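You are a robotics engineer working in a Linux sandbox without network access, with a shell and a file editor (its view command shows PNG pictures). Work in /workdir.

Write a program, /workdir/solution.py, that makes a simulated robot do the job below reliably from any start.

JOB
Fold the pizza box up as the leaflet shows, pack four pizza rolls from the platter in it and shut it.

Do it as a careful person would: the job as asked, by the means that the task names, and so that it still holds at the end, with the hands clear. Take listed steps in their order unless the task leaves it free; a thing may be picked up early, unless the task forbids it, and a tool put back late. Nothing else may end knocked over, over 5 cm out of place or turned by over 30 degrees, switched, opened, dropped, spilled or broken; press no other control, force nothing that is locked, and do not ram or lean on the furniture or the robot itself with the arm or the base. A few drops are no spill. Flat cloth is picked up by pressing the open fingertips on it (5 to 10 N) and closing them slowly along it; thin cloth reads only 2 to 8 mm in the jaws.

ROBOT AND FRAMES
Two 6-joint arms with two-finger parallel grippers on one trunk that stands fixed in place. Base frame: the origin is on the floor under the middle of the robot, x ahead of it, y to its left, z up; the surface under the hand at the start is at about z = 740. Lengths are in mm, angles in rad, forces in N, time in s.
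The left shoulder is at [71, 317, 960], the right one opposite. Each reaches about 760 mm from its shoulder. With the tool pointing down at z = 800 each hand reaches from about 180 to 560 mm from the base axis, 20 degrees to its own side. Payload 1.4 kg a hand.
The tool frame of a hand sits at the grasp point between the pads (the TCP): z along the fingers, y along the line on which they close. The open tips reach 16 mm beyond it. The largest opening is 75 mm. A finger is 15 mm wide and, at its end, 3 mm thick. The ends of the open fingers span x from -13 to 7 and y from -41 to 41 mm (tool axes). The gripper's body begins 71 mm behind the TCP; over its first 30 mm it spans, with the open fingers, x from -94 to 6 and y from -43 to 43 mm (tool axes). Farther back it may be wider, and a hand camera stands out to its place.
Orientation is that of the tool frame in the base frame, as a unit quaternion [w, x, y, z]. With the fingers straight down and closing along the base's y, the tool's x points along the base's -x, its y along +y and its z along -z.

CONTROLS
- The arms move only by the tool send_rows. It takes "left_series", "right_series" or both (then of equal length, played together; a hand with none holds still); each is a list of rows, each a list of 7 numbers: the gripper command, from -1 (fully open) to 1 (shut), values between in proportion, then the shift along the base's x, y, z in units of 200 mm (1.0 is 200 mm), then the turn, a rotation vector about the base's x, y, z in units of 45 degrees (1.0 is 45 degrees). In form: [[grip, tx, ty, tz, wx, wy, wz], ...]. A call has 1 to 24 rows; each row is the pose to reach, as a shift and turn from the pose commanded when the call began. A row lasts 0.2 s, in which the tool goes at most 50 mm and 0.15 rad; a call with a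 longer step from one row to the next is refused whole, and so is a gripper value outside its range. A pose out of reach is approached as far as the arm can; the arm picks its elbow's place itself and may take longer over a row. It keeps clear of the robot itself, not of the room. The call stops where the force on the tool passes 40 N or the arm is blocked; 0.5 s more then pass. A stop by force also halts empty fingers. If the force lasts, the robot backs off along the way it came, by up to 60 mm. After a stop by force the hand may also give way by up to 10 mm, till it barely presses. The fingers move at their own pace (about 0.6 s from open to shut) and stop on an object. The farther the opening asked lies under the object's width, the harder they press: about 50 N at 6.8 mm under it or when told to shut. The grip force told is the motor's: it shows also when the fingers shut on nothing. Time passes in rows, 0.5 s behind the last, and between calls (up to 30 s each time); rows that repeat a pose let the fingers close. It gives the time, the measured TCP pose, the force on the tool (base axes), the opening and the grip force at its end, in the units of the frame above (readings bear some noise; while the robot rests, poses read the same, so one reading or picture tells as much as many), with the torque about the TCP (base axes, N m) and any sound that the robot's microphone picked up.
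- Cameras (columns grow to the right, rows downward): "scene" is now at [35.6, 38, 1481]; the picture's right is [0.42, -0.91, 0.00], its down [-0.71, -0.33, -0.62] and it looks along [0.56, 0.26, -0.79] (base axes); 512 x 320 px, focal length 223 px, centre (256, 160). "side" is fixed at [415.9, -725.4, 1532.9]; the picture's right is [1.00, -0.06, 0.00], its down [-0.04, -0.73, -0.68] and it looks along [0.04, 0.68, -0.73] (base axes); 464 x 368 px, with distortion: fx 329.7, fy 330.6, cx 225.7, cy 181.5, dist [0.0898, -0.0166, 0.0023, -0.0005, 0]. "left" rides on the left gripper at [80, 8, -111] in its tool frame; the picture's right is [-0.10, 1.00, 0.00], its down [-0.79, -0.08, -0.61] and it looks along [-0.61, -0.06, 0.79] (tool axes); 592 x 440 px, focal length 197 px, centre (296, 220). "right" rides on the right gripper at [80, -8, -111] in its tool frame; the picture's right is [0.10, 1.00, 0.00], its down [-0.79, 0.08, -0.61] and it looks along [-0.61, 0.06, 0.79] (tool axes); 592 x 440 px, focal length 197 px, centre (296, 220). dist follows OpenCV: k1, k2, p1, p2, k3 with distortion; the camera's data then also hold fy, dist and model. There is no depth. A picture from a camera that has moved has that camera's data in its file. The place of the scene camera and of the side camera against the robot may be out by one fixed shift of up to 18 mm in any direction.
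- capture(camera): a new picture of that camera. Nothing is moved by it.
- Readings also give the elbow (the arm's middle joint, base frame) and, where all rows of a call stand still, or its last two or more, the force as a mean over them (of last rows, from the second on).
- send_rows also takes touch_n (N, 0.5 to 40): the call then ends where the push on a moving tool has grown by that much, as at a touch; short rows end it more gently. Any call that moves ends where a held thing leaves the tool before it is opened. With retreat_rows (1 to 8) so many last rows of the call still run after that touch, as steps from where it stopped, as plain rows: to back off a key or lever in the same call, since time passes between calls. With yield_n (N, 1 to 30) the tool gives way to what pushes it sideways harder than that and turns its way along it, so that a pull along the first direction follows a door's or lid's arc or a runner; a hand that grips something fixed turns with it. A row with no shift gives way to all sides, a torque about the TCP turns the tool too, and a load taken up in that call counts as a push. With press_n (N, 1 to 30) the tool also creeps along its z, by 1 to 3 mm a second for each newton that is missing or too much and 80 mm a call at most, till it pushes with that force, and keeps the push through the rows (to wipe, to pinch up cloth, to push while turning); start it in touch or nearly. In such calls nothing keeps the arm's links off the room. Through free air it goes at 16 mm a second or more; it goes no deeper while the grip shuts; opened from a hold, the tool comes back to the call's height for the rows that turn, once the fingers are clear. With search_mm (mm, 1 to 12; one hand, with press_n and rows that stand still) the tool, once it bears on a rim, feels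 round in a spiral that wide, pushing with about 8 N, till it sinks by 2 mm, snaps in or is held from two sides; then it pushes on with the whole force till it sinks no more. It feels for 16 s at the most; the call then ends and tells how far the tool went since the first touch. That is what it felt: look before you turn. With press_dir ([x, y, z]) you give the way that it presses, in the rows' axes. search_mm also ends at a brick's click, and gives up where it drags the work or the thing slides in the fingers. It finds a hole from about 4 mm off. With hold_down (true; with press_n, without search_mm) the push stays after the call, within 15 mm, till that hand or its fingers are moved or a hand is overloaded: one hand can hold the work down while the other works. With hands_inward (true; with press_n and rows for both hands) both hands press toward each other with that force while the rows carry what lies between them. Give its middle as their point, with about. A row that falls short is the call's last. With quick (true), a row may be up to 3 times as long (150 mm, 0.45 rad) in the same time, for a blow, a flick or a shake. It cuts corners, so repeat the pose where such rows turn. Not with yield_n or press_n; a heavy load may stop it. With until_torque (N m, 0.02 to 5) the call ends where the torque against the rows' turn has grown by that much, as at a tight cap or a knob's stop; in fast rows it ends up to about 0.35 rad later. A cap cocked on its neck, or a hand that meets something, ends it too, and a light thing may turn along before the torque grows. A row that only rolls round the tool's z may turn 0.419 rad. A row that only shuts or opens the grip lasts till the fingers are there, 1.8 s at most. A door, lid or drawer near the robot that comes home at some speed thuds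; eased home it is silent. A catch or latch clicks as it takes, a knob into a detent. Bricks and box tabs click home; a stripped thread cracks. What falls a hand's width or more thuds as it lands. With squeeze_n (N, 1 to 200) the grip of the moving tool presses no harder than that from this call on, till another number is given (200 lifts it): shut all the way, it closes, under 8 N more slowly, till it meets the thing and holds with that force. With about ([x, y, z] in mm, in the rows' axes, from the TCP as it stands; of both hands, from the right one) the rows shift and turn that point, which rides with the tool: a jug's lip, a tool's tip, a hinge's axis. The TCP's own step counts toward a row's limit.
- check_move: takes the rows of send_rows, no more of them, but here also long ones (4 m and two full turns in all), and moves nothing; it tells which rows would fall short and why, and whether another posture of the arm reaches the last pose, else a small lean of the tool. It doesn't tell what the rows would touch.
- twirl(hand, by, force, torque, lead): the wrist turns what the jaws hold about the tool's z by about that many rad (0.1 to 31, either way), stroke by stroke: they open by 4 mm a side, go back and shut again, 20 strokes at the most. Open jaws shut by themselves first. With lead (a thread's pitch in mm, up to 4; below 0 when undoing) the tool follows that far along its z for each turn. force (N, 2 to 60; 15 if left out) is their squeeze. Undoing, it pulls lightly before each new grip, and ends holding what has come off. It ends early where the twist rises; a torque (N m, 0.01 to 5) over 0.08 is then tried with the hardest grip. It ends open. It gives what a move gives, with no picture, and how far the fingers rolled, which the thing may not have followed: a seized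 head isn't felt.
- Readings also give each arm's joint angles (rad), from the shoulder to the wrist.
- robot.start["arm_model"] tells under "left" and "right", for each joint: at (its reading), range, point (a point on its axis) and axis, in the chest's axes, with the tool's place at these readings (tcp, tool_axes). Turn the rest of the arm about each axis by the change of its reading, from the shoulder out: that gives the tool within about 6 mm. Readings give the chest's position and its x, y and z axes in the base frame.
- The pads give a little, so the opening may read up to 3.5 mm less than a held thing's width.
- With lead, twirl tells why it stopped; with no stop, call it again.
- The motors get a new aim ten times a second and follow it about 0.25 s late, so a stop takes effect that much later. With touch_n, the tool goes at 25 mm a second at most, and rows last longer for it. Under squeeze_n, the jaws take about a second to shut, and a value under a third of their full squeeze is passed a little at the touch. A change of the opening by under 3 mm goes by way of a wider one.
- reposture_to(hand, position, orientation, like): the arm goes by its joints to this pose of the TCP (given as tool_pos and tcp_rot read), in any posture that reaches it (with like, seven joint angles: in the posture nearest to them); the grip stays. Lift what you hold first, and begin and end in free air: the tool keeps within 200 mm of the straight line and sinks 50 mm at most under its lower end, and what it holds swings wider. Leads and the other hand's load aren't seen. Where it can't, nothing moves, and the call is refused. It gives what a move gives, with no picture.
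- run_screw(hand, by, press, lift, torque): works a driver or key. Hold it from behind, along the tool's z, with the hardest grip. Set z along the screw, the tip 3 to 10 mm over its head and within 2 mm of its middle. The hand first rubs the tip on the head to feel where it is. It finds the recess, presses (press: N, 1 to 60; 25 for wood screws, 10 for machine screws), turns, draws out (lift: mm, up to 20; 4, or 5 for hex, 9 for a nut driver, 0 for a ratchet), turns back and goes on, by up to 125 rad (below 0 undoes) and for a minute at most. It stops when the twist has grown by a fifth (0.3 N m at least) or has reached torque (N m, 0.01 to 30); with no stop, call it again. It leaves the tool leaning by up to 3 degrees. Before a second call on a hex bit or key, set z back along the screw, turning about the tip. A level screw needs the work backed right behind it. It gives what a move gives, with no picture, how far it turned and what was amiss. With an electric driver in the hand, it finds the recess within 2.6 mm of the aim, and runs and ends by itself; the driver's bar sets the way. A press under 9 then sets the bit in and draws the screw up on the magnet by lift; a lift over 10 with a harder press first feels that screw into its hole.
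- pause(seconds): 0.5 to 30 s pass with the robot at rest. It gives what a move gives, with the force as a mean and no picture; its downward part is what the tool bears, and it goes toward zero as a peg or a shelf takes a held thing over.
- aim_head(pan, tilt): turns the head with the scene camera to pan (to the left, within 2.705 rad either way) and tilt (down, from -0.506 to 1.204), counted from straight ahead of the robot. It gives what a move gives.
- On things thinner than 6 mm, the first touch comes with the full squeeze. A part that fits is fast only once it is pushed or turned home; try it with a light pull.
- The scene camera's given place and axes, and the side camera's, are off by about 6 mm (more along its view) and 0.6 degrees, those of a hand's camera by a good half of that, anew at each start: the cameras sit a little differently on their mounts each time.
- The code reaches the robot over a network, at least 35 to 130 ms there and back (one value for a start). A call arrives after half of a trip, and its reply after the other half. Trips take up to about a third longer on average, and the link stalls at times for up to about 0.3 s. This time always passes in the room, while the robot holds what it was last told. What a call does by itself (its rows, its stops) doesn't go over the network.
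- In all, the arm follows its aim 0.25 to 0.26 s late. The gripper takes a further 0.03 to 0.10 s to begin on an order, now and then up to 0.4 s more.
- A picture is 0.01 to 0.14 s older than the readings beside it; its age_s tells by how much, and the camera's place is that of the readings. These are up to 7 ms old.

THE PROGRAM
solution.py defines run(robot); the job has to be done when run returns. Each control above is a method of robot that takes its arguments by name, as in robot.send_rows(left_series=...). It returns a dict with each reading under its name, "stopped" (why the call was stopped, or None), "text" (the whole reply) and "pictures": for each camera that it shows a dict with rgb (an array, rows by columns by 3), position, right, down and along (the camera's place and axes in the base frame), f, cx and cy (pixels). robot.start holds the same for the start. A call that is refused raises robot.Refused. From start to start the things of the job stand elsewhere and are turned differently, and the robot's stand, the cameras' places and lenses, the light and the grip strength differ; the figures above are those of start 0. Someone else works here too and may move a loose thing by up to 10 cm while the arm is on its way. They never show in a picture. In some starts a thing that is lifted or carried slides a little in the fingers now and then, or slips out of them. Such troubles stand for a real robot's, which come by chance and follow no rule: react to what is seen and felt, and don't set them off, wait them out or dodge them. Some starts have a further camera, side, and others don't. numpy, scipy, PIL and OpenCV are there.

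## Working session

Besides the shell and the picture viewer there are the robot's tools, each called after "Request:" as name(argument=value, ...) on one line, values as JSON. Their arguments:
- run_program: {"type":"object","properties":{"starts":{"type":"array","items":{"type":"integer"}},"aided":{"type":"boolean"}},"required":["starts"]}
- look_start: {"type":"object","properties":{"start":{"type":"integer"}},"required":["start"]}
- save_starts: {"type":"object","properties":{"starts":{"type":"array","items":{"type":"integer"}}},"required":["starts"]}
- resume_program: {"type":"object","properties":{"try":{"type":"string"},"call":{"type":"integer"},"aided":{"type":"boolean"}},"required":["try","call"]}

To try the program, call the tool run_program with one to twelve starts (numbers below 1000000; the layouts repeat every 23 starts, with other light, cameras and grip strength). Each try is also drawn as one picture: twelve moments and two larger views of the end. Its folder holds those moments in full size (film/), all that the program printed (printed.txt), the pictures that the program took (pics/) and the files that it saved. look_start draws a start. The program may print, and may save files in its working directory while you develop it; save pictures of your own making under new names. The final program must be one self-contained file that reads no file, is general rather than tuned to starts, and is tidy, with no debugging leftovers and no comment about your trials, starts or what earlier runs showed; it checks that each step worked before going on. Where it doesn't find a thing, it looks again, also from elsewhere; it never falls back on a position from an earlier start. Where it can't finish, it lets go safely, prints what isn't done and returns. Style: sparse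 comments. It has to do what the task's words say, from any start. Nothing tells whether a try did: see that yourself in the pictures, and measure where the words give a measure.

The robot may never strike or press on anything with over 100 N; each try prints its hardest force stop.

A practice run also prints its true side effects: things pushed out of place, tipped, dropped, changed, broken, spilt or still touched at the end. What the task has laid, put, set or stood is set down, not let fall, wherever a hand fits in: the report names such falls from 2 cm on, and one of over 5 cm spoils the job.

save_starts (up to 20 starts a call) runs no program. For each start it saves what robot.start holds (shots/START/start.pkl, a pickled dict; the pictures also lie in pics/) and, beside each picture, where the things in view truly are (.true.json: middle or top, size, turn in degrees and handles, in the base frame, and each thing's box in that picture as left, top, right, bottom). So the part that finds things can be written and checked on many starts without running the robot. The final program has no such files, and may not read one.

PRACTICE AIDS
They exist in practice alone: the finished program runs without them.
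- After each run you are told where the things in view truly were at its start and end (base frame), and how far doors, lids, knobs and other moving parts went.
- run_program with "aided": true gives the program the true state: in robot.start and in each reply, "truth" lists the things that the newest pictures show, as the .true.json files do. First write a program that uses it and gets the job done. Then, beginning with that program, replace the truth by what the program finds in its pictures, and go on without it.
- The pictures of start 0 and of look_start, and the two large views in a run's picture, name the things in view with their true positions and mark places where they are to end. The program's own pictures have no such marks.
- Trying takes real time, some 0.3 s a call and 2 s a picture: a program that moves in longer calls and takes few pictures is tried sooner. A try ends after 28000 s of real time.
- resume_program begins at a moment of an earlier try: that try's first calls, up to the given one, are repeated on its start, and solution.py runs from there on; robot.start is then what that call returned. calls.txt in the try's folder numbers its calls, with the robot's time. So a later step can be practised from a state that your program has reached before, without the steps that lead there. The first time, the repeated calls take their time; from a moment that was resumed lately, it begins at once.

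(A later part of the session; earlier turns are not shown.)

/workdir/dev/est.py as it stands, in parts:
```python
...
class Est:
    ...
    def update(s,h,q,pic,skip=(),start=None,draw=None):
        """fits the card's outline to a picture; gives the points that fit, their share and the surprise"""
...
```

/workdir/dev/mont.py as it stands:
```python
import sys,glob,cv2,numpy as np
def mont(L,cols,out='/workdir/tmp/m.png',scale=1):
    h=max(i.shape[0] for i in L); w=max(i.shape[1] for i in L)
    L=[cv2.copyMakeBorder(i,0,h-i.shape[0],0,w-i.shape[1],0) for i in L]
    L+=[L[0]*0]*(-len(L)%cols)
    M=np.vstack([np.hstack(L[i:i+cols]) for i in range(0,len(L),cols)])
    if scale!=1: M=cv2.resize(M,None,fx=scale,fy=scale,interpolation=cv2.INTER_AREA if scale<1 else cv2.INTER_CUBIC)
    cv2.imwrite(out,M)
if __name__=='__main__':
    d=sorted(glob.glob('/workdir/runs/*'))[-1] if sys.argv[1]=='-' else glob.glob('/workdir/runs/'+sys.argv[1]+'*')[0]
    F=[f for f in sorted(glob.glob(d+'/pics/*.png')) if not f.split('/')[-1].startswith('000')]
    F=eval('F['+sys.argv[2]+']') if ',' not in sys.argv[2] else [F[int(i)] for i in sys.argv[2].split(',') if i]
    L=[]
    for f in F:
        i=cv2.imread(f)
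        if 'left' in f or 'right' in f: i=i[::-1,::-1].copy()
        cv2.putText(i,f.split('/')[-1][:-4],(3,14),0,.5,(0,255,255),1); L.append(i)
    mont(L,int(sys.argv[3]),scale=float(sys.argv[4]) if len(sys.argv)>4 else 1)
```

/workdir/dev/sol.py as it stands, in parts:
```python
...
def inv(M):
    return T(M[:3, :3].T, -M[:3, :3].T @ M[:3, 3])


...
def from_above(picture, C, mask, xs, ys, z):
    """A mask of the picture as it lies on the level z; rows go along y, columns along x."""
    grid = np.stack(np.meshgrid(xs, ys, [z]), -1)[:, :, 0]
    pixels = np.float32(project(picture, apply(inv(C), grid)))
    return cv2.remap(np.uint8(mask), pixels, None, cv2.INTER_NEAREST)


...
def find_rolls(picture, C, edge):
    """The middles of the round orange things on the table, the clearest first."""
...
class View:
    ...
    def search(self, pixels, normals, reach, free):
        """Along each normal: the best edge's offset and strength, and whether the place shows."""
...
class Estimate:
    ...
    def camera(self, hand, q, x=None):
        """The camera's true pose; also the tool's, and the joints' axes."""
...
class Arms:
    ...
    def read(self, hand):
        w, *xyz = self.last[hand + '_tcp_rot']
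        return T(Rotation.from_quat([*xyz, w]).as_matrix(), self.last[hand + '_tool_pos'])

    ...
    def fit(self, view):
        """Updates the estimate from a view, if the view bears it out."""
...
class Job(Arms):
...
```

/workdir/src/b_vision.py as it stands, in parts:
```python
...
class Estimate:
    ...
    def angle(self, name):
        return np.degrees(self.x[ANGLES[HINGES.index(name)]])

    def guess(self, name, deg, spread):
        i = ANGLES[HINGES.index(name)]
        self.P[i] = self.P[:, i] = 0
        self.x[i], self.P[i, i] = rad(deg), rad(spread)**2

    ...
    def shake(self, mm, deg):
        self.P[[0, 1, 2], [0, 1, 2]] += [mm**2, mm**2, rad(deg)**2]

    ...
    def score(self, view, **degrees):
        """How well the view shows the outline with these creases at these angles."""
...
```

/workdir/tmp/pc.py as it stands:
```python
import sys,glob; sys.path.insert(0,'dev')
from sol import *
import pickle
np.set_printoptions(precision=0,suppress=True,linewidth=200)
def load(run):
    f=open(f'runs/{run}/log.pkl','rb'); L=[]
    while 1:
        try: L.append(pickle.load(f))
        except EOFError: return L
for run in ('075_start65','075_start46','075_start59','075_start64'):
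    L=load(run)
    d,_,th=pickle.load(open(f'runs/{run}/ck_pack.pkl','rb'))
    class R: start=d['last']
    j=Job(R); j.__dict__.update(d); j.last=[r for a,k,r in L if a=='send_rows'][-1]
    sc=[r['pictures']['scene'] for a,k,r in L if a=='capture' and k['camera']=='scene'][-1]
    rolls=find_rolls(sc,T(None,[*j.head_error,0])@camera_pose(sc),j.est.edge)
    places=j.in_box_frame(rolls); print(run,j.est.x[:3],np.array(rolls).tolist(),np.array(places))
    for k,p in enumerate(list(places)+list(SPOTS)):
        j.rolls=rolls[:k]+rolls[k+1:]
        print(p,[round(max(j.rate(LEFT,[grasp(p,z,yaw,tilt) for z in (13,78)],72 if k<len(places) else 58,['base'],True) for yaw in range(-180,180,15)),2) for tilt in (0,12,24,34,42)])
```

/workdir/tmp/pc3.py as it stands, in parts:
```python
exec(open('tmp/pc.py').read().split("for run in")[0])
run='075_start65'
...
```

View /workdir/tmp/m.png

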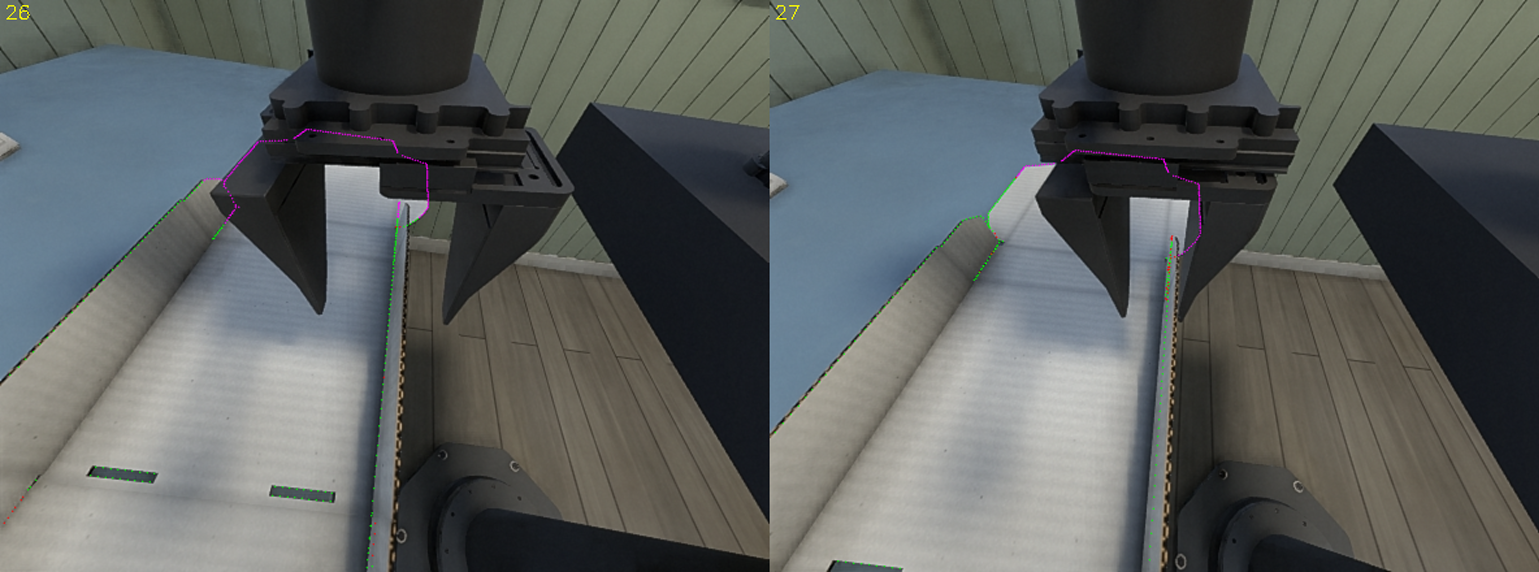

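```bash
cd /workdir; sed -n '/MARK back_wall/,$p' runs/075_start57/out.txt | cut -c1-210 | grep -v "held thing" | head -50
```

```text
MARK back_wall 598 t938 box[ 395 -188  742],-1,0 FW=90 IW=99 fBE=86 fFE=90 fW=86 fS=89 FL=54 nBE=86 nFE=90 nW=93 nS=89 WT=80
 607 t948 shift  | box[ 355 -160  742],0,0 FW=90 IW=99 fBE=86 fFE=90 fS=89 nBE=86 nFE=90 nS=89 WT=80
MARK pack 619 t967 box[ 355 -162  741],0,0 BW=22 FW=90 IW=99 fBE=87 fFE=90 fW=86 fS=89 FL=54 nBE=87 nFE=90 nW=93 nS=89 WT=80
 638 t993 carry  | box[ 355 -162  741],0,0 FW=90 IW=99 fFE=90 fS=89 FL=54 nFE=90 nW=93 nS=89 WT=80
 659 t1024 carry  | box[ 355 -162  741],0,0 BW=22 FW=90 IW=99 fBE=87 fFE=90 fS=89 nBE=87 nFE=90 nS=89 WT=80
 682 t1057 carry  | box[ 355 -162  741],0,0 BW=22 FW=90 IW=99 fBE=87 fFE=90 fS=89 nBE=87 nFE=90 nS=89 WT=80
 705 t1092 carry  | box[ 355 -162  741],0,0 BW=22 FW=90 IW=99 fBE=87 fFE=90 fS=89 nBE=87 nFE=90 nS=89 WT=80
 727 t1124 carry  | box[ 355 -162  741],0,0 BW=22 FW=90 IW=99 fBE=87 fFE=90 fS=89 nBE=87 nFE=90 nS=89 WT=80
MARK shut 732 t1132 box[ 355 -162  741],0,0 BW=22 FW=90 IW=99 fBE=87 fFE=90 fW=86 fS=89 FL=54 nBE=87 nFE=90 nW=93 nS=89 WT=80
 778 t1184 swing_lid  | box[ 357 -174  741],-1,0 FW=90 IW=99 fFE=90 fW=88 LID=94 FL=85 nFE=90 nW=92 nS=90 WT=80
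 782 t1195 lid_state {'BW': 74, 'LID': 68, 'FL': 55} | box[ 357 -174  741],-1,0 FW=90 IW=99 fFE=90 fW=88 LID=94 FL=85 nBE=90 nW=92 nS=90 WT=80
While trying to shut the lid: the lid does not stay shut.
   at 782 shut:1901<attempt:1921
  look 101 r look_around:1097<find [42, 87, 45, 51, 44, 59] n110 s0.71 hand[-1.3  0.9  2.3] box[ 3.2 -4.4  0.4] LID:59/94 BW:65/88 nBE:85/90 FL:58/85 
  look 102 r look:1085<approach<shift [39, 36, 45, 24, 25, 51, 34, 34, 12, 34, 10, 19, 38] n81 s0.58 hand[ 1.3 -0.4 -1.1] box[ 0.4 -0.6  0.2] BW:64/88 LID:59/94 nBE:85/90 nW:78/92 FL:58/85 LOST
  look 103 r look_around:1097<look<approach [0, 0, 0, 0, 0, 0, 0, -1, 0, 0, 0] n6 s0.41 hand[ 0.5 -0.1 -0.2] box[-47.2  -7.4  39.9] LID:59/94 BW:65/88 nBE:85/90 FL:58/85 LOST
  look 104 r look_around:1097<look<approach [54, 52, 56, 64, -3, 58, -4, 58, 1, 48, 1, 47] n103 s0.57 hand[ 0.7  2.  -0.1] box[5.6 0.3 0.4] LID:59/94 nBE:85/90 BW:65/88 FL:58/85 LOST
  look 105 r look_around:1097<look<approach [76, 74, 74, -9, 78, -2, 78, 0, 79, -5, 76] n124 s0.59 hand[ 1.5 -0.4  0.5] box[ 1.6 -2.4  0.2] LID:59/94 BW:65/88 FL:58/85 
  look 106 r look:1085<approach<shift [35, 33, 15, 7, 34, 25, 34, 10, 34, -1, 34] n65 s0.53 hand[1.2 0.6 0. ] box[-0.3  0.3  0.1] BW:64/88 LID:59/94 FL:58/85 LOST
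  look 107 r look_around:1097<look<approach [92, 95] n103 s0.86 hand[-0.6  0.2 -0.3] box[ 0.9 -3.9  0. ] LID:59/94 BW:65/88 nW:-3/92 FL:56/85 
  look 108 r look:1085<shift<settle [29, 30, 28, -4, 29, 5, 29, -7, 29, -9, 30] n56 s0.53 hand[ 0.2 -1.7  0. ] box[-5.9  1.3  0.4] BW:65/88 LID:59/95 nW:-2/92 FL:56/85 LOST
  look 109 r look_around:1097<look<shift [-18, -18, -14, -18, -18, -5, -15, -5, -16, 0, 0] n0 s0.00 hand[0. 0. 0.] box[-48.   -2.  -33.5] LID:59/95 BW:65/88 FL:56/85 LOST
  look 110 r look_around:1097<look<shift [66, 57, 63, 56, 67, 65] n84 s0.69 hand[0.7 0.5 0.9] box[4.3 3.7 0.2] LID:59/95 nW:-3/92 BW:65/88 FL:56/85 fW:54/88 
 817 t1292 shift  | box[ 357 -172  741],-1,0 BW=88 IW=99 fBE=89 fW=88 LID=95 FL=85 nBE=89 nW=92 nS=90 WT=80
  look 111 r look:1085<approach<shift [37, 35, 20, 1, 35, -7, 40, -5, 36, -8, 40] n68 s0.56 hand[ 2.   0.9 -0.1] box[-3.3 -0.2  0. ] BW:65/88 LID:59/95 fW:55/88 nW:-3/92 FL:56/85 LOST
  look 112 r look_around:1097<look<approach [92, 94, 91] n103 s0.83 hand[ 0.2  0.  -0.4] box[-0.5 -1.7  0.1] LID:59/95 BW:65/88 fW:54/88 nW:-3/92 FL:55/85 
  look 113 r look:1085<approach<shift [27, 28, 25, -6, 25, -2, 25, 27, 25, -6, 25] n60 s0.49 hand[ 2.7 -1.   0.6] box[-7.   0.2  0.4] fBE:85/89 BW:65/88 LID:59/95 fW:54/88 nW:-3/92 FL:56/85 LOST
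  look 114 r look_around:1097<look<approach [92, 92, 91] n102 s0.84 hand[-0.3 -0.1 -0.2] box[-0.  -0.9 -0.2] LID:60/95 BW:64/88 fW:54/88 nW:-2/92 FL:54/85 
  look 115 r look:1085<shift<settle [25, 28, 22, 6, 20, -2, 24, -3, 23, 5, 24] n55 s0.51 hand[ 1.7 -0.8  0.6] box[-5.   2.5  2.6] fBE:85/89 BW:64/88 LID:59/95 fW:54/88 nW:-2/92 FL:54/85 LOST
  look 116 r look_around:1097<look<shift [-25, -23, -16, -23, -11, -16, -11, -7, -11, -11, -11] n16 s0.27 hand[0.9 0.1 1.3] box[-68.2  11.2  23.6] LID:59/95 BW:64/88 fW:54/88 nW:-2/92 FL:55/85 LOST
  look 117 r look_around:1097<look<shift [23, 27, 31, -25, 24, 1, 22, 2, 21, 4, 13] n60 s0.52 hand[4.5 0.4 6.6] box[7.1 7.8 1.7] fW:54/88 LID:60/95 BW:63/88 FL:54/85 LOST
  look 118 r look_around:1097<look<shift [58, 57, 57, -29, 65, -6, 65, -18, 65, -7, 65] n98 s0.60 hand[0.7 0.8 0.2] box[0.5 4.2 0.4] LID:59/95 nW:-2/92 BW:64/88 FL:54/85 fW:54/88 LOST
  look 119 r look_around:1097<look<shift [65, 66, 78, -34, 96, -20, 97, 9, 95, -34, 97] n139 s0.63 hand[3.4 1.  1.5] box[-1.4  5.1  0.2] nW:-2/92 LID:59/95 BW:64/88 FL:54/85 
 849 t1393 shift  | box[ 357 -171  741],0,0 BW=88 FW=90 IW=98 fBE=89 LID=95 FL=85 nBE=89 nW=92 nS=90 WT=81
  look 120 r look:1085<approach<shift [45, 38, 42, 6, 45, 1, 45, -6, 45, -27, 45] n73 s0.58 hand[ 0.1  0.6 -0.1] box[-0.6  0.3  0.1] BW:64/88 LID:59/95 fW:54/88 nW:-2/92 FL:54/85 LOST
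  look 121 r look_around:1097<look<approach [-18, -18, -11, -11, -16, 11, -14, -11, -17, -1, -14] n23 s0.52 hand[ 1.3 -3.   0.5] box[-59.5   0.3  20.5] fW:55/88 LID:59/95 BW:64/88 FL:54/85 LOST
  look 122 r look_around:1097<look<approach [62, 68, 63, 75, 69, -15, 66, -10, 66, -15, 66, -1, 66] n102 s0.66 hand[ 0.8  1.6 -0.1] box[2.  1.5 0.3] LID:59/95 nW:-2/92 BW:64/88 FL:53/85 fW:45/88 
  look 123 r look:1085<approach<shift [32, 39, 34, -30, 32, -23, 32, -1, 32, -8, 32] n68 s0.55 hand[ 1.  -0.6 -0.1] box[-4.3 -0.6 -0.2] BW:64/88 LID:59/95 fW:45/88 nW:-2/92 FL:54/85 LOST
  look 124 r look_around:1097<look<approach [-18, -18, -16, -18, -18, 7, -14, -7, -14, 2, -14] n20 s0.45 hand[ 1.1 -1.4  0.6] box[-58.3  11.9  18.5] fW:45/88 LID:59/95 BW:64/88 FL:54/85 LOST
  look 125 r look_around:1097<look<approach [61, 63, 59, -25, 61, -10, 61, -19, 61, -9, 61] n90 s0.65 hand[0.5 1.5 0.2] box[16.  -0.1  0.2] LID:61/95 nW:-2/92 BW:66/88 FL:54/85 fW:45/88 LOST
  look 126 r look_around:1097<look<approach [97, 111, 115] n151 s0.66 hand[5.5 3.2 2.7] box[ 1.2  5.  -0.1] nW:-2/92 LID:59/95 FL:53/85 BW:64/88 fBE:85/89 
  look 127 r look:1085<shift<settle [5, 5, 7, 9, 11, -8, 11, 11, 1, -26, 0] n16 s0.65 hand[-5.5 -1.9 -3.2] box[-56.3  40.3  30.7] FL:53/84 fW:45/88 LID:59/95 nW:-2/92 LOST
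  look 128 r look_around:1097<look<shift [1, -3, 10, -19, 5, 1, 12, -18, 1, -19, 1] n34 s0.46 hand[ 0.3  1.  -0.8] box[-5.3  0.8  0. ] LID:57/95 BW:65/88 nW:-2/92 fW:46/88 FL:53/84 LOST
  look 129 r look_around:1097<look<shift [-7, -2, 12, -3, -20, -11, -20, -13, -20, -7, -19] n40 s0.43 hand[ 0.7 -0.4  1.4] box[ 28.8  10.4 -14. ] fW:46/88 LID:60/95 fBE:85/90 BW:63/88 FL:53/84 LOST
  look 130 r look_around:1097<look<shift [58, 64] n72 s0.84 hand[ 1.5 -1.3  2.9] box[-5.9 -6.8 -1.5] LID:59/95 nW:-2/92 BW:64/88 FL:53/84 fBE:85/90 
 885 t1494 shift  | box[ 360 -131  741],-90,0 BW=88 FW=90 IW=98 fBE=90 LID=95 FL=84 nBE=90 nW=92 nS=90 WT=82
  look 131 r look:1085<approach<shift [-3, -3, 0, -13, -3, -1, -3, 1, -3, -10, -3] n1 s1.00 hand[-1.4  0.4 -1.8] box[-22.9  33.1  -0. ] fBE:85/90 BW:64/88 LID:59/95 fW:46/88 nW:-2/92 LOST
  look 132 r look_around:1097<look<approach [-5, -6, -5, -12, 4, -10, 4, -21, 2, -10, 4] n21 s0.40 hand[ 0.1  1.1 -1.6] box[-3.8  4.5 -1.3] LID:58/95 fW:45/88 BW:64/88 nW:-2/92 fBE:85/90 FL:50/84 LOST
  look 133 r look_around:1097<look<approach [-12, -12, -9, -4, -15, -20, -15, -17, -15, -5, -15] n20 s0.29 hand[ 0.5 -0.5  0.1] box[-72.7  48.8  -3. ] fW:45/88 fBE:85/90 LID:59/95 BW:64/88 FL:53/84 LOST
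  look 134 r look_around:1097<look<approach [58, 63, 57] n71 s0.83 hand[ 2.2 -0.7  3.2] box[ 1.6 -1.5 -0.8] LID:59/95 nW:-2/92 BW:64/88 FL:53/84 fBE:85/90 
```

```bash
cd /workdir; for r in runs/07[45]*; do echo -n "$r "; grep -E " pinch " $r/out.txt | awk '{n=$4; a=0; for(i=6;i<=NF;i++) if(index($i,n"=")==1) a=substr($i,length(n)+2); if(n!=p) printf " | %s", n; p=n; printf " %s", a}'; echo; done
```

```text
runs/074_start47  | fS 5 18 | nS 3 14 | fW 0 0 2 2 18 | FL 20 | nW 6 19
runs/074_start51  | nS 0 2 16 | fS 0 5 19 | fW 0 14 | FL 18 | nW 5 20
runs/074_start53  | nS 6 16 | fS 14 | fW 0 10 24 | FL 19 | nW 18
runs/074_start54  | nS 20 | fS 2 16 | fW 3 17 | FL 21 | nW 8 22
runs/074_start56  | nS 19 | fS 11 18
runs/074_start59  | nS 0 8 21 | fS 4 11 22 21
runs/074_start61  | nS 15 | fS 11 17 | fW 5 16 | FL 19 | nW 10 20
runs/074_start65  | nS 14 | fS 2 15
runs/075_start46  | nS 2 16 26 | fS 15 | fW 4 11 | FL 16 | nW 16
runs/075_start48  | nS 4 16 | fS 7 14 25 | fW 0 12 25 | FL 20 | nW 21
runs/075_start49  | nS 3 14 | fS 9 15 | fW 5 8 | FL 14 | nW 6 6 22
runs/075_start52  | nS 2 16 23 | fS 11 16 | fW 0 0 0 0 0 5 16 | FL 20 | nW 0 3 21
runs/075_start55  | nS 5 17 | fS 3 16 | fW 0 6 22 | FL 19 | nW 21
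runs/075_start56  | nS 18 | fS 0 0 10 13 23
runs/075_start57  | nS 0 10 20 | fS 7 11 19 | fW 0 0 0 0 6 21 | FL 20 | nW 0 0 0 0 0 0 0 0 0 0 0 0 19
runs/075_start59  | nS 3 14 25 | fS 13 16 22 | fW 0 0 0 0 4 18 | FL 18 | nW 21
runs/075_start62  | nS 19 | fS 11 15 | fW 3 18 | FL 18 | nW 18
runs/075_start64  | nS 0 2 16 | fS 4 12 23 | fW 5 16 26 | FL 20 | nW 22
runs/075_start65  | nS 10 20 | fS 4 16 | fW 0 0 10 20 | FL 20 | nW 25
runs/075_start67  | nS 9 19 | fS 11 19 | fW 7 17 | FL 20 | nW 18
```

```bash
cd /workdir; cat > tmp/ls.py <<'E'
exec(open('tmp/pc.py').read().split("for run in")[0])
import re,os
ims=[]
for run in sorted(glob.glob('runs/07[45]*')):
    m=re.search(r' (\d+) t\d+ lid_state',open(run+'/out.txt').read())
    if not m: continue
    n=int(m[1]); L=load(run[5:]); pic=L[n][2]['pictures']['right']; im=pic['rgb'][::-1,::-1,::-1].copy(); cv2.putText(im,run[5:],(3,20),0,.7,(0,255,255),2); ims.append(im)
from mont import mont
print(len(ims)); mont(ims,3,scale=.7)
E
python3 tmp/ls.py
```

```text
8
```

View /workdir/tmp/m.png

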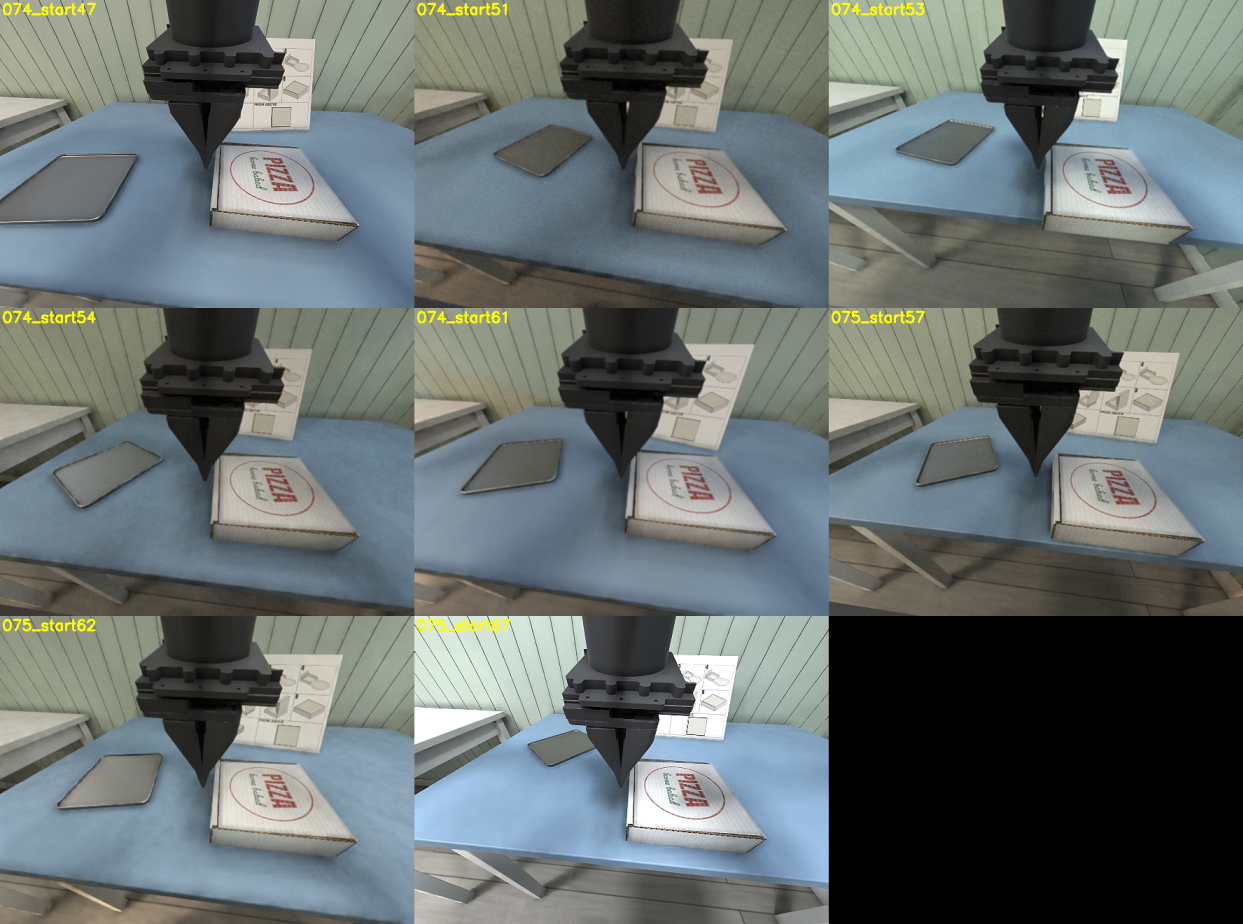

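```bash
cd /workdir; cat > tmp/ls2.py <<'E'
exec(open('tmp/pc.py').read().split("for run in")[0])
import re,os
np.set_printoptions(precision=1)
for run in sorted(glob.glob('runs/07[45]*')):
    m=re.search(r' (\d+) t\d+ lid_state',open(run+'/out.txt').read())
    if not m: continue
    n=int(m[1]); L=load(run[5:]); pic=L[n][2]['pictures']['right']
    d,_,th=pickle.load(open(f'{run}/ck_shut.pkl','rb'))
    class R: start=d['last']
    j=Job(R); j.__dict__.update(d); j.last=[r for a,k,r in L[:n] if a=='send_rows'][-1]
    view=j.view(RIGHT,None,pic); j.unsure={}
    for name,deg in dict(BW=89,LID=92,FL=87).items(): j.est.guess(name,deg,1)
    j.est.shake(8,3); x0=j.est.x[:3].copy()
    ok=j.fit(view)
    states=[dict(BW=wall, LID=lid, FL=55) for wall, lid in product(range(46, 89, 7), range(40, 83, 4))]
    sc=[j.est.score(view,**s) for s in states]
    print(run,ok,j.est.count,round(j.est.share,2),(j.est.x[:3]-x0)*[1,1,57],[round(j.est.angle(a)) for a in('BW','LID','FL')],'shut',round(j.est.score(view,BW=89,LID=92,FL=87)),'open',round(max(sc)),states[np.argmax(sc)], [round(j.est.score(view,BW=89,LID=a,FL=87)) for a in (75,80,84,88,92,95)])
E
OMP_NUM_THREADS=1 python3 tmp/ls2.py; grep -n "def orange" -A10 src/b_vision.py;  grep -n "def table_and_card" -A12 src/b_vision.py; grep -n "def from_above" -A10 src/b_vision.py
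```

```text
runs/074_start47 True 160 0.85 [10.9 10.  -0.4] [89, 92, 87] shut 49 open 33 {'BW': 88, 'LID': 56, 'FL': 55} [23, 34, 34, 38, 49, 40]
runs/074_start51 True 140 0.88 [ 9.2 -2.1 -1.1] [89, 92, 87] shut 42 open 40 {'BW': 81, 'LID': 56, 'FL': 55} [25, 31, 33, 35, 42, 40]
runs/074_start53 True 133 0.89 [ 5.4 -4.4  0. ] [89, 92, 87] shut 46 open 22 {'BW': 81, 'LID': 76, 'FL': 55} [21, 24, 31, 37, 46, 47]
runs/074_start54 True 167 0.9 [2.9 5.9 0.5] [88, 92, 88] shut 53 open 33 {'BW': 81, 'LID': 60, 'FL': 55} [19, 32, 32, 37, 53, 46]
runs/074_start61 True 157 0.87 [15.   9.9 -1.2] [88, 92, 87] shut 50 open 33 {'BW': 88, 'LID': 52, 'FL': 55} [24, 31, 35, 37, 50, 43]
runs/075_start57 True 154 0.85 [13.7 -5.3 -1.1] [88, 92, 87] shut 45 open 38 {'BW': 74, 'LID': 68, 'FL': 55} [27, 35, 36, 37, 45, 44]
runs/075_start62 True 161 0.83 [3.6 5.4 0.4] [89, 92, 87] shut 56 open 35 {'BW': 88, 'LID': 48, 'FL': 55} [24, 32, 34, 39, 56, 47]
runs/075_start67 True 167 0.79 [ 6.8 10.2  1.7] [89, 93, 87] shut 50 open 40 {'BW': 88, 'LID': 44, 'FL': 55} [25, 22, 22, 27, 50, 46]
35:def orange(rgb):
36-    R, G, B = cv2.GaussianBlur(np.float32(rgb), (0, 0), .8).transpose(2, 0, 1)
37-    mask = np.uint8(((R - B) / (R + B + 20) > .22) & (R > 1.12 * G))
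38-    return cv2.morphologyEx(mask, cv2.MORPH_CLOSE, np.ones((3, 3)))
39-
40-
41-def table_edge(picture, C):
42-    xs = np.arange(170, 520, 2.)
43-    blue = from_above(picture, C, table_and_card(picture['rgb'])[0], xs,
44-                      np.arange(-600, 400, 5.), TABLE - 28)
45-    blue = cv2.morphologyEx(blue, cv2.MORPH_OPEN, np.ones((3, 11)))
23:def table_and_card(rgb):
24-    """Masks of the blue table and of whitish things, whatever the colour cast."""
25-    R, G, B = cv2.GaussianBlur(np.float32(rgb), (0, 0), 1.2).transpose(2, 0, 1)
26-    level = np.percentile(R, 97)
27-    white = (R >= .85 * min(level, 249)) & (R <= max(np.percentile(R, 60), 249))
28-    blue, green = (B - R) / (B + R + 10), (G - (R + B) / 2) / (G + 10)
29-    if white.any():
30-        blue, green = blue - np.median(blue[white]), green - np.median(green[white])
31-    return ((blue > .1) & (B > .3 * level),
32-            (blue < .085) & (blue > -.11) & (abs(green) < .05) & (R > .45 * level))
33-
34-
35-def orange(rgb):
16:def from_above(picture, C, mask, xs, ys, z):
17-    """A mask of the picture as it lies on the level z; rows go along y, columns along x."""
18-    grid = np.stack(np.meshgrid(xs, ys, [z]), -1)[:, :, 0]
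19-    pixels = np.float32(project(picture, apply(inv(C), grid)))
20-    return cv2.remap(np.uint8(mask), pixels, None, cv2.INTER_NEAREST)
21-
22-
23-def table_and_card(rgb):
24-    """Masks of the blue table and of whitish things, whatever the colour cast."""
25-    R, G, B = cv2.GaussianBlur(np.float32(rgb), (0, 0), 1.2).transpose(2, 0, 1)
26-    level = np.percentile(R, 97)
```

```bash
cd /workdir; cat > tmp/ls3.py <<'E'
exec(open('tmp/pc.py').read().split("for run in")[0])
import re,os
np.set_printoptions(precision=1); ims=[]
for run in sorted(glob.glob('runs/07[45]*')):
    m=re.search(r' (\d+) t\d+ lid_state',open(run+'/out.txt').read())
    if not m: continue
    n=int(m[1]); L=load(run[5:]); pic=L[n][2]['pictures']['right']
    d,_,th=pickle.load(open(f'{run}/ck_shut.pkl','rb'))
    class R: start=d['last']
    j=Job(R); j.__dict__.update(d); j.last=[r for a,k,r in L[:n] if a=='send_rows'][-1]
    view=j.view(RIGHT,None,pic); j.unsure={}
    for name,deg in dict(BW=89,LID=92,FL=87).items(): j.est.guess(name,deg,1)
    j.est.shake(8,3); ok=j.fit(view)
    C=inv(j.box)@j.est.camera(RIGHT,view.q)[0]; g=np.arange(-120,121,2.)
    top=np.dstack([from_above(pic,C,pic['rgb'][...,k],g,g,50) for k in range(3)]).astype(np.float32)
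    R_,G,B=top.transpose(2,0,1); red=(R_-G)/(R_+G+10); red-=np.median(red[20:-20,20:-20])
    m=red>.1; yy,xx=np.nonzero(m[15:-15,15:-15])
    print(run,m[15:-15,15:-15].mean().round(3),g[15+xx].mean().round(),g[15+yy].mean().round(),len(find_rolls(pic,j.est.camera(RIGHT,view.q)[0],j.est.edge)))
    ims.append(np.vstack([np.uint8(top[...,::-1]),np.uint8(np.dstack([m]*3)*255)]))
cv2.imwrite('tmp/m.png',np.hstack(ims))
E
OMP_NUM_THREADS=1 python3 tmp/ls3.py
```

```text
runs/074_start47 0.078 -19.0 9.0 0
runs/074_start51 0.057 -27.0 5.0 0
runs/074_start53 0.059 -19.0 8.0 0
runs/074_start54 0.058 -23.0 9.0 0
runs/074_start61 0.053 -24.0 6.0 0
runs/075_start57 0.064 -27.0 6.0 0
runs/075_start62 0.061 -22.0 8.0 0
runs/075_start67 0.09 -16.0 4.0 0
```

View /workdir/tmp/m.png

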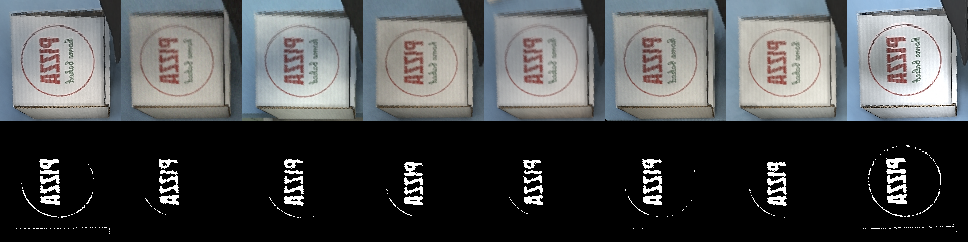

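```bash
cd /workdir; cat > tmp/pn.py <<'E'
import re,sys
for run,name in (('075_start57','nW'),('075_start57','fW'),('075_start52','fW'),('075_start59','fW'),('075_start62','fW'),('075_start62','nW')):
    ends=[(int(m[1]),m[2]) for m in re.finditer(r' (\d+) t\d+ pinch '+name+r' ([\d.]+)',open(f'runs/{run}/out.txt').read())]
    T={int(l.split()[0]):l for l in open(f'runs/{run}/trace.txt') if l[0].isdigit()}
    print(run,name)
    for n,phi in ends:
        o=[]
        for k in range(n-8,n):
            m=re.search(r' pinch:(\d+).* r(\d+) (\[.*?\]) (g\S+) F(\[.*?\])',T[k])
            if m and int(m[1])<1317: o.append(' '.join(m[3].split())+m[4]+' F'+m[5].split()[-1][:-2]+' '+(re.search(name+r'=(-?\d+)',T[k]) or [0,''])[1])
        print('  ',n,phi,' | '.join(o))
E
python3 tmp/pn.py
```

```text
075_start57 nW
   428 86 [-246.2 100. -0.1]g67.3/0 F22  | [-246.1 99.6 -0.1]g66.7/14 F22  | [-247. 82.5 11.2]g43.7/0 F19 
   440 85.2 [-216.5 99.6 -0.8]g67.9/0 F19  | [-216.5 99.5 -1. ]g67.3/14 F19  | [-217.3 80.9 11. ]g40.6/0 F19 
   453 86.8 [-212.4 100.3 0.2]g67.0/0 F21  | [-212.5 99.4 0.5]g65.7/10 F24  | [-212.9 81. 10.5]g39.7/0 F19 
   465 84.5 [-276.4 99.9 -1.3]g67.9/0 F23  | [-275.9 98.4 -1.1]g64.5/16 F21  | [-277.7 75.9 7.7]g26.0/0 F21 
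   476 87.5 [-247.3 97.9 0.5]g67.3/0 F21  | [-247. 96.9 0.4]g66.0/10 F21  | [-249. 74.8 8. ]g28.5/0 F18 
   487 86 [-217.7 98.9 -0.3]g67.3/0 F19  | [-217.3 97.7 -0.3]g65.7/17 F20  | [-218.3 77.9 10.2]g36.6/0 F20 2
   498 85.2 [-242.1 99.5 -0.9]g67.6/0 F24  | [-242.4 98.1 -1.1]g63.5/14 F22  | [-243.4 74.4 8.1]g27.3/0 F17 2
   510 86.8 [-213.1 98.3 0.5]g67.6/0 F22  | [-213.3 98.2 0.5]g67.3/15 F22  | [-214.5 76.7 9. ]g31.9/0 F21 
   523 84.5 [-277. 99.1 -1.3]g67.9/0 F21  | [-276.8 97.8 -1.4]g65.7/17 F20  | [-277.9 81.2 11.4]g42.2/0 F21 
   535 87.5 [-246.9 98.3 0.4]g67.9/0 F22  | [-246.6 97.5 0.2]g66.0/11 F22  | [-248.5 78.6 9.9]g36.0/0 F22 
   547 86 [-217.5 98.3 -0.1]g67.9/0 F21  | [-216.6 97. -0.4]g65.7/17 F21  | [-217.5 79. 10.3]g39.1/0 F21 
   560 85.2 [-242.4 101.5 -0.9]g67.9/0 F20  | [-242.7 98.7 -0.9]g60.8/13 F22  | [-243. 81.8 11. ]g40.6/0 F19 
   572 86.8 [-213.2 99.4 0.3]g67.3/0 F20  | [-212.5 96.8 0.6]g61.4/13 F19  | [-213. 87.4 15. ]g53.3/6 F21 47
075_start57 fW
   311 86 [-227.5 -97.8 -0.2]g67.3/0 F22  | [-227.7 -97.5 -0.5]g57.7/11 F20  | [-226.5 -80.2 8.2]g35.0/0 F19 
   324 85.2 [-223.5 -97.4 0.1]g67.0/0 F22  | [-223.4 -100.4 -1.1]g52.4/11 F22  | [-223.2 -82.9 6.7]g26.0/0 F13 
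   336 86.8 [-254. -98.4 0.2]g67.9/0 F21  | [-254.1 -96.4 -0. ]g60.8/12 F22  | [-253.4 -75.3 7.4]g27.3/0 F17 
   350 84.5 [-259.6 -98.5 1.2]g67.9/0 F22  | [-259.8 -101.9 0.5]g53.3/2 F21  | [-257.1 -84.5 8.2]g32.5/0 F15 
   360 87.5 [-198.2 -97.5 0.1]g67.3/0 F21  | [-197.9 -94.9 0.2]g60.1/16 F21  | [-196.5 -75. 6.8]g27.0/0 F17 6
   372 86 [-228.3 -97.9 0.3]g67.3/0 F21 6 | [-227. -98.6 -0. ]g57.0/14 F22 6 | [-226.4 -87.9 11.4]g46.8/2 F13 44
075_start52 fW
   302 86 [-229.6 -98.3 -0.4]g67.5/0 F20  | [-229.3 -100.3 -1.3]g52.8/8 F21  | [-227.3 -85.7 8.3]g33.5/0 F16 
   313 85.2 [-223.3 -99.6 -0.1]g67.2/0 F22  | [-224.7 -101.1 -0.9]g53.3/9 F22  | [-222. -82.9 7.1]g26.9/0 F12 
   324 86.8 [-252.8 -99.1 -0.6]g67.1/0 F21  | [-253.3 -96.9 -0.9]g59.7/14 F22  | [-252.6 -81.9 9.6]g38.0/0 F15 
   334 84.5 [-193.7 -99.1 0.8]g67.1/0 F23  | [-194. -104.6 -0.5]g50.1/5 F20  | [-195.8 -95.7 14.6]g26.7/0 F-1 
   347 87.5 [-221. -98.5 0.4]g68.0/0 F20  | [-221.9 -96.1 0.4]g61.4/15 F19  | [-220.5 -81.6 11.6]g42.6/0 F11 
   360 86 [-198.4 -99.2 0.9]g67.1/0 F21  | [-198.8 -101. 0.1]g52.4/8 F21  | [-198.1 -85.5 8.9]g31.2/0 F14 5
   371 85.2 [-228.9 -100.5 0.5]g66.7/0 F21 5 | [-229.6 -103.7 -0.5]g51.1/5 F21 5 | [-228.3 -91.5 8. ]g27.6/0 F13 16
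075_start59 fW
   293 86 [-229.6 -98.3 -0.4]g68.0/0 F21  | [-229.6 -99.1 -1.1]g55.7/10 F21  | [-228.3 -82.5 7.3]g31.2/0 F16 
   303 85.2 [-258.3 -99. -0. ]g67.3/0 F20  | [-258.1 -101.7 -1.3]g53.9/6 F21  | [-258.3 -84.8 7. ]g27.9/0 F13 
   314 86.8 [-224.1 -98.6 -1.4]g67.5/0 F22  | [-223.6 -95.7 -2.2]g59.6/15 F21  | [-223.2 -83.5 10.3]g42.5/0 F13 
   325 84.5 [-193.4 -99.9 -0.2]g67.3/0 F20  | [-193.6 -103.6 -1.2]g50.6/1 F19  | [-192.8 -85.3 7.9]g31.0/0 F8 
   338 87.5 [-198.8 -97.9 0.3]g67.3/0 F19  | [-198.2 -97.3 0.2]g59.0/17 F20  | [-195.8 -77.6 7.5]g26.0/0 F12 4
   351 86 [-228.2 -99.6 -0. ]g67.3/0 F18 4 | [-227.7 -100.6 -0.5]g55.7/9 F18 4 | [-228.2 -89. 10.3]g40.7/0 F14 18
075_start62 fW
   266 86 [-223.6 -97.8 -1.3]g67.6/0 F20  | [-223.2 -98.1 -1.8]g56.7/11 F19  | [-222.9 -83.8 8.6]g36.9/0 F10 3
   280 85.2 [-229.2 -98.9 -0.6]g67.6/0 F21 3 | [-229.8 -101.1 -1.4]g53.3/14 F19 3 | [-229. -88.2 8.5]g37.2/0 F14 18
075_start62 nW
   338 86 [-249. 100.4 1.3]g67.6/0 F19  | [-248. 101.3 0.6]g57.4/13 F22  | [-248.1 91.8 13.4]g50.8/7 F16 46
```

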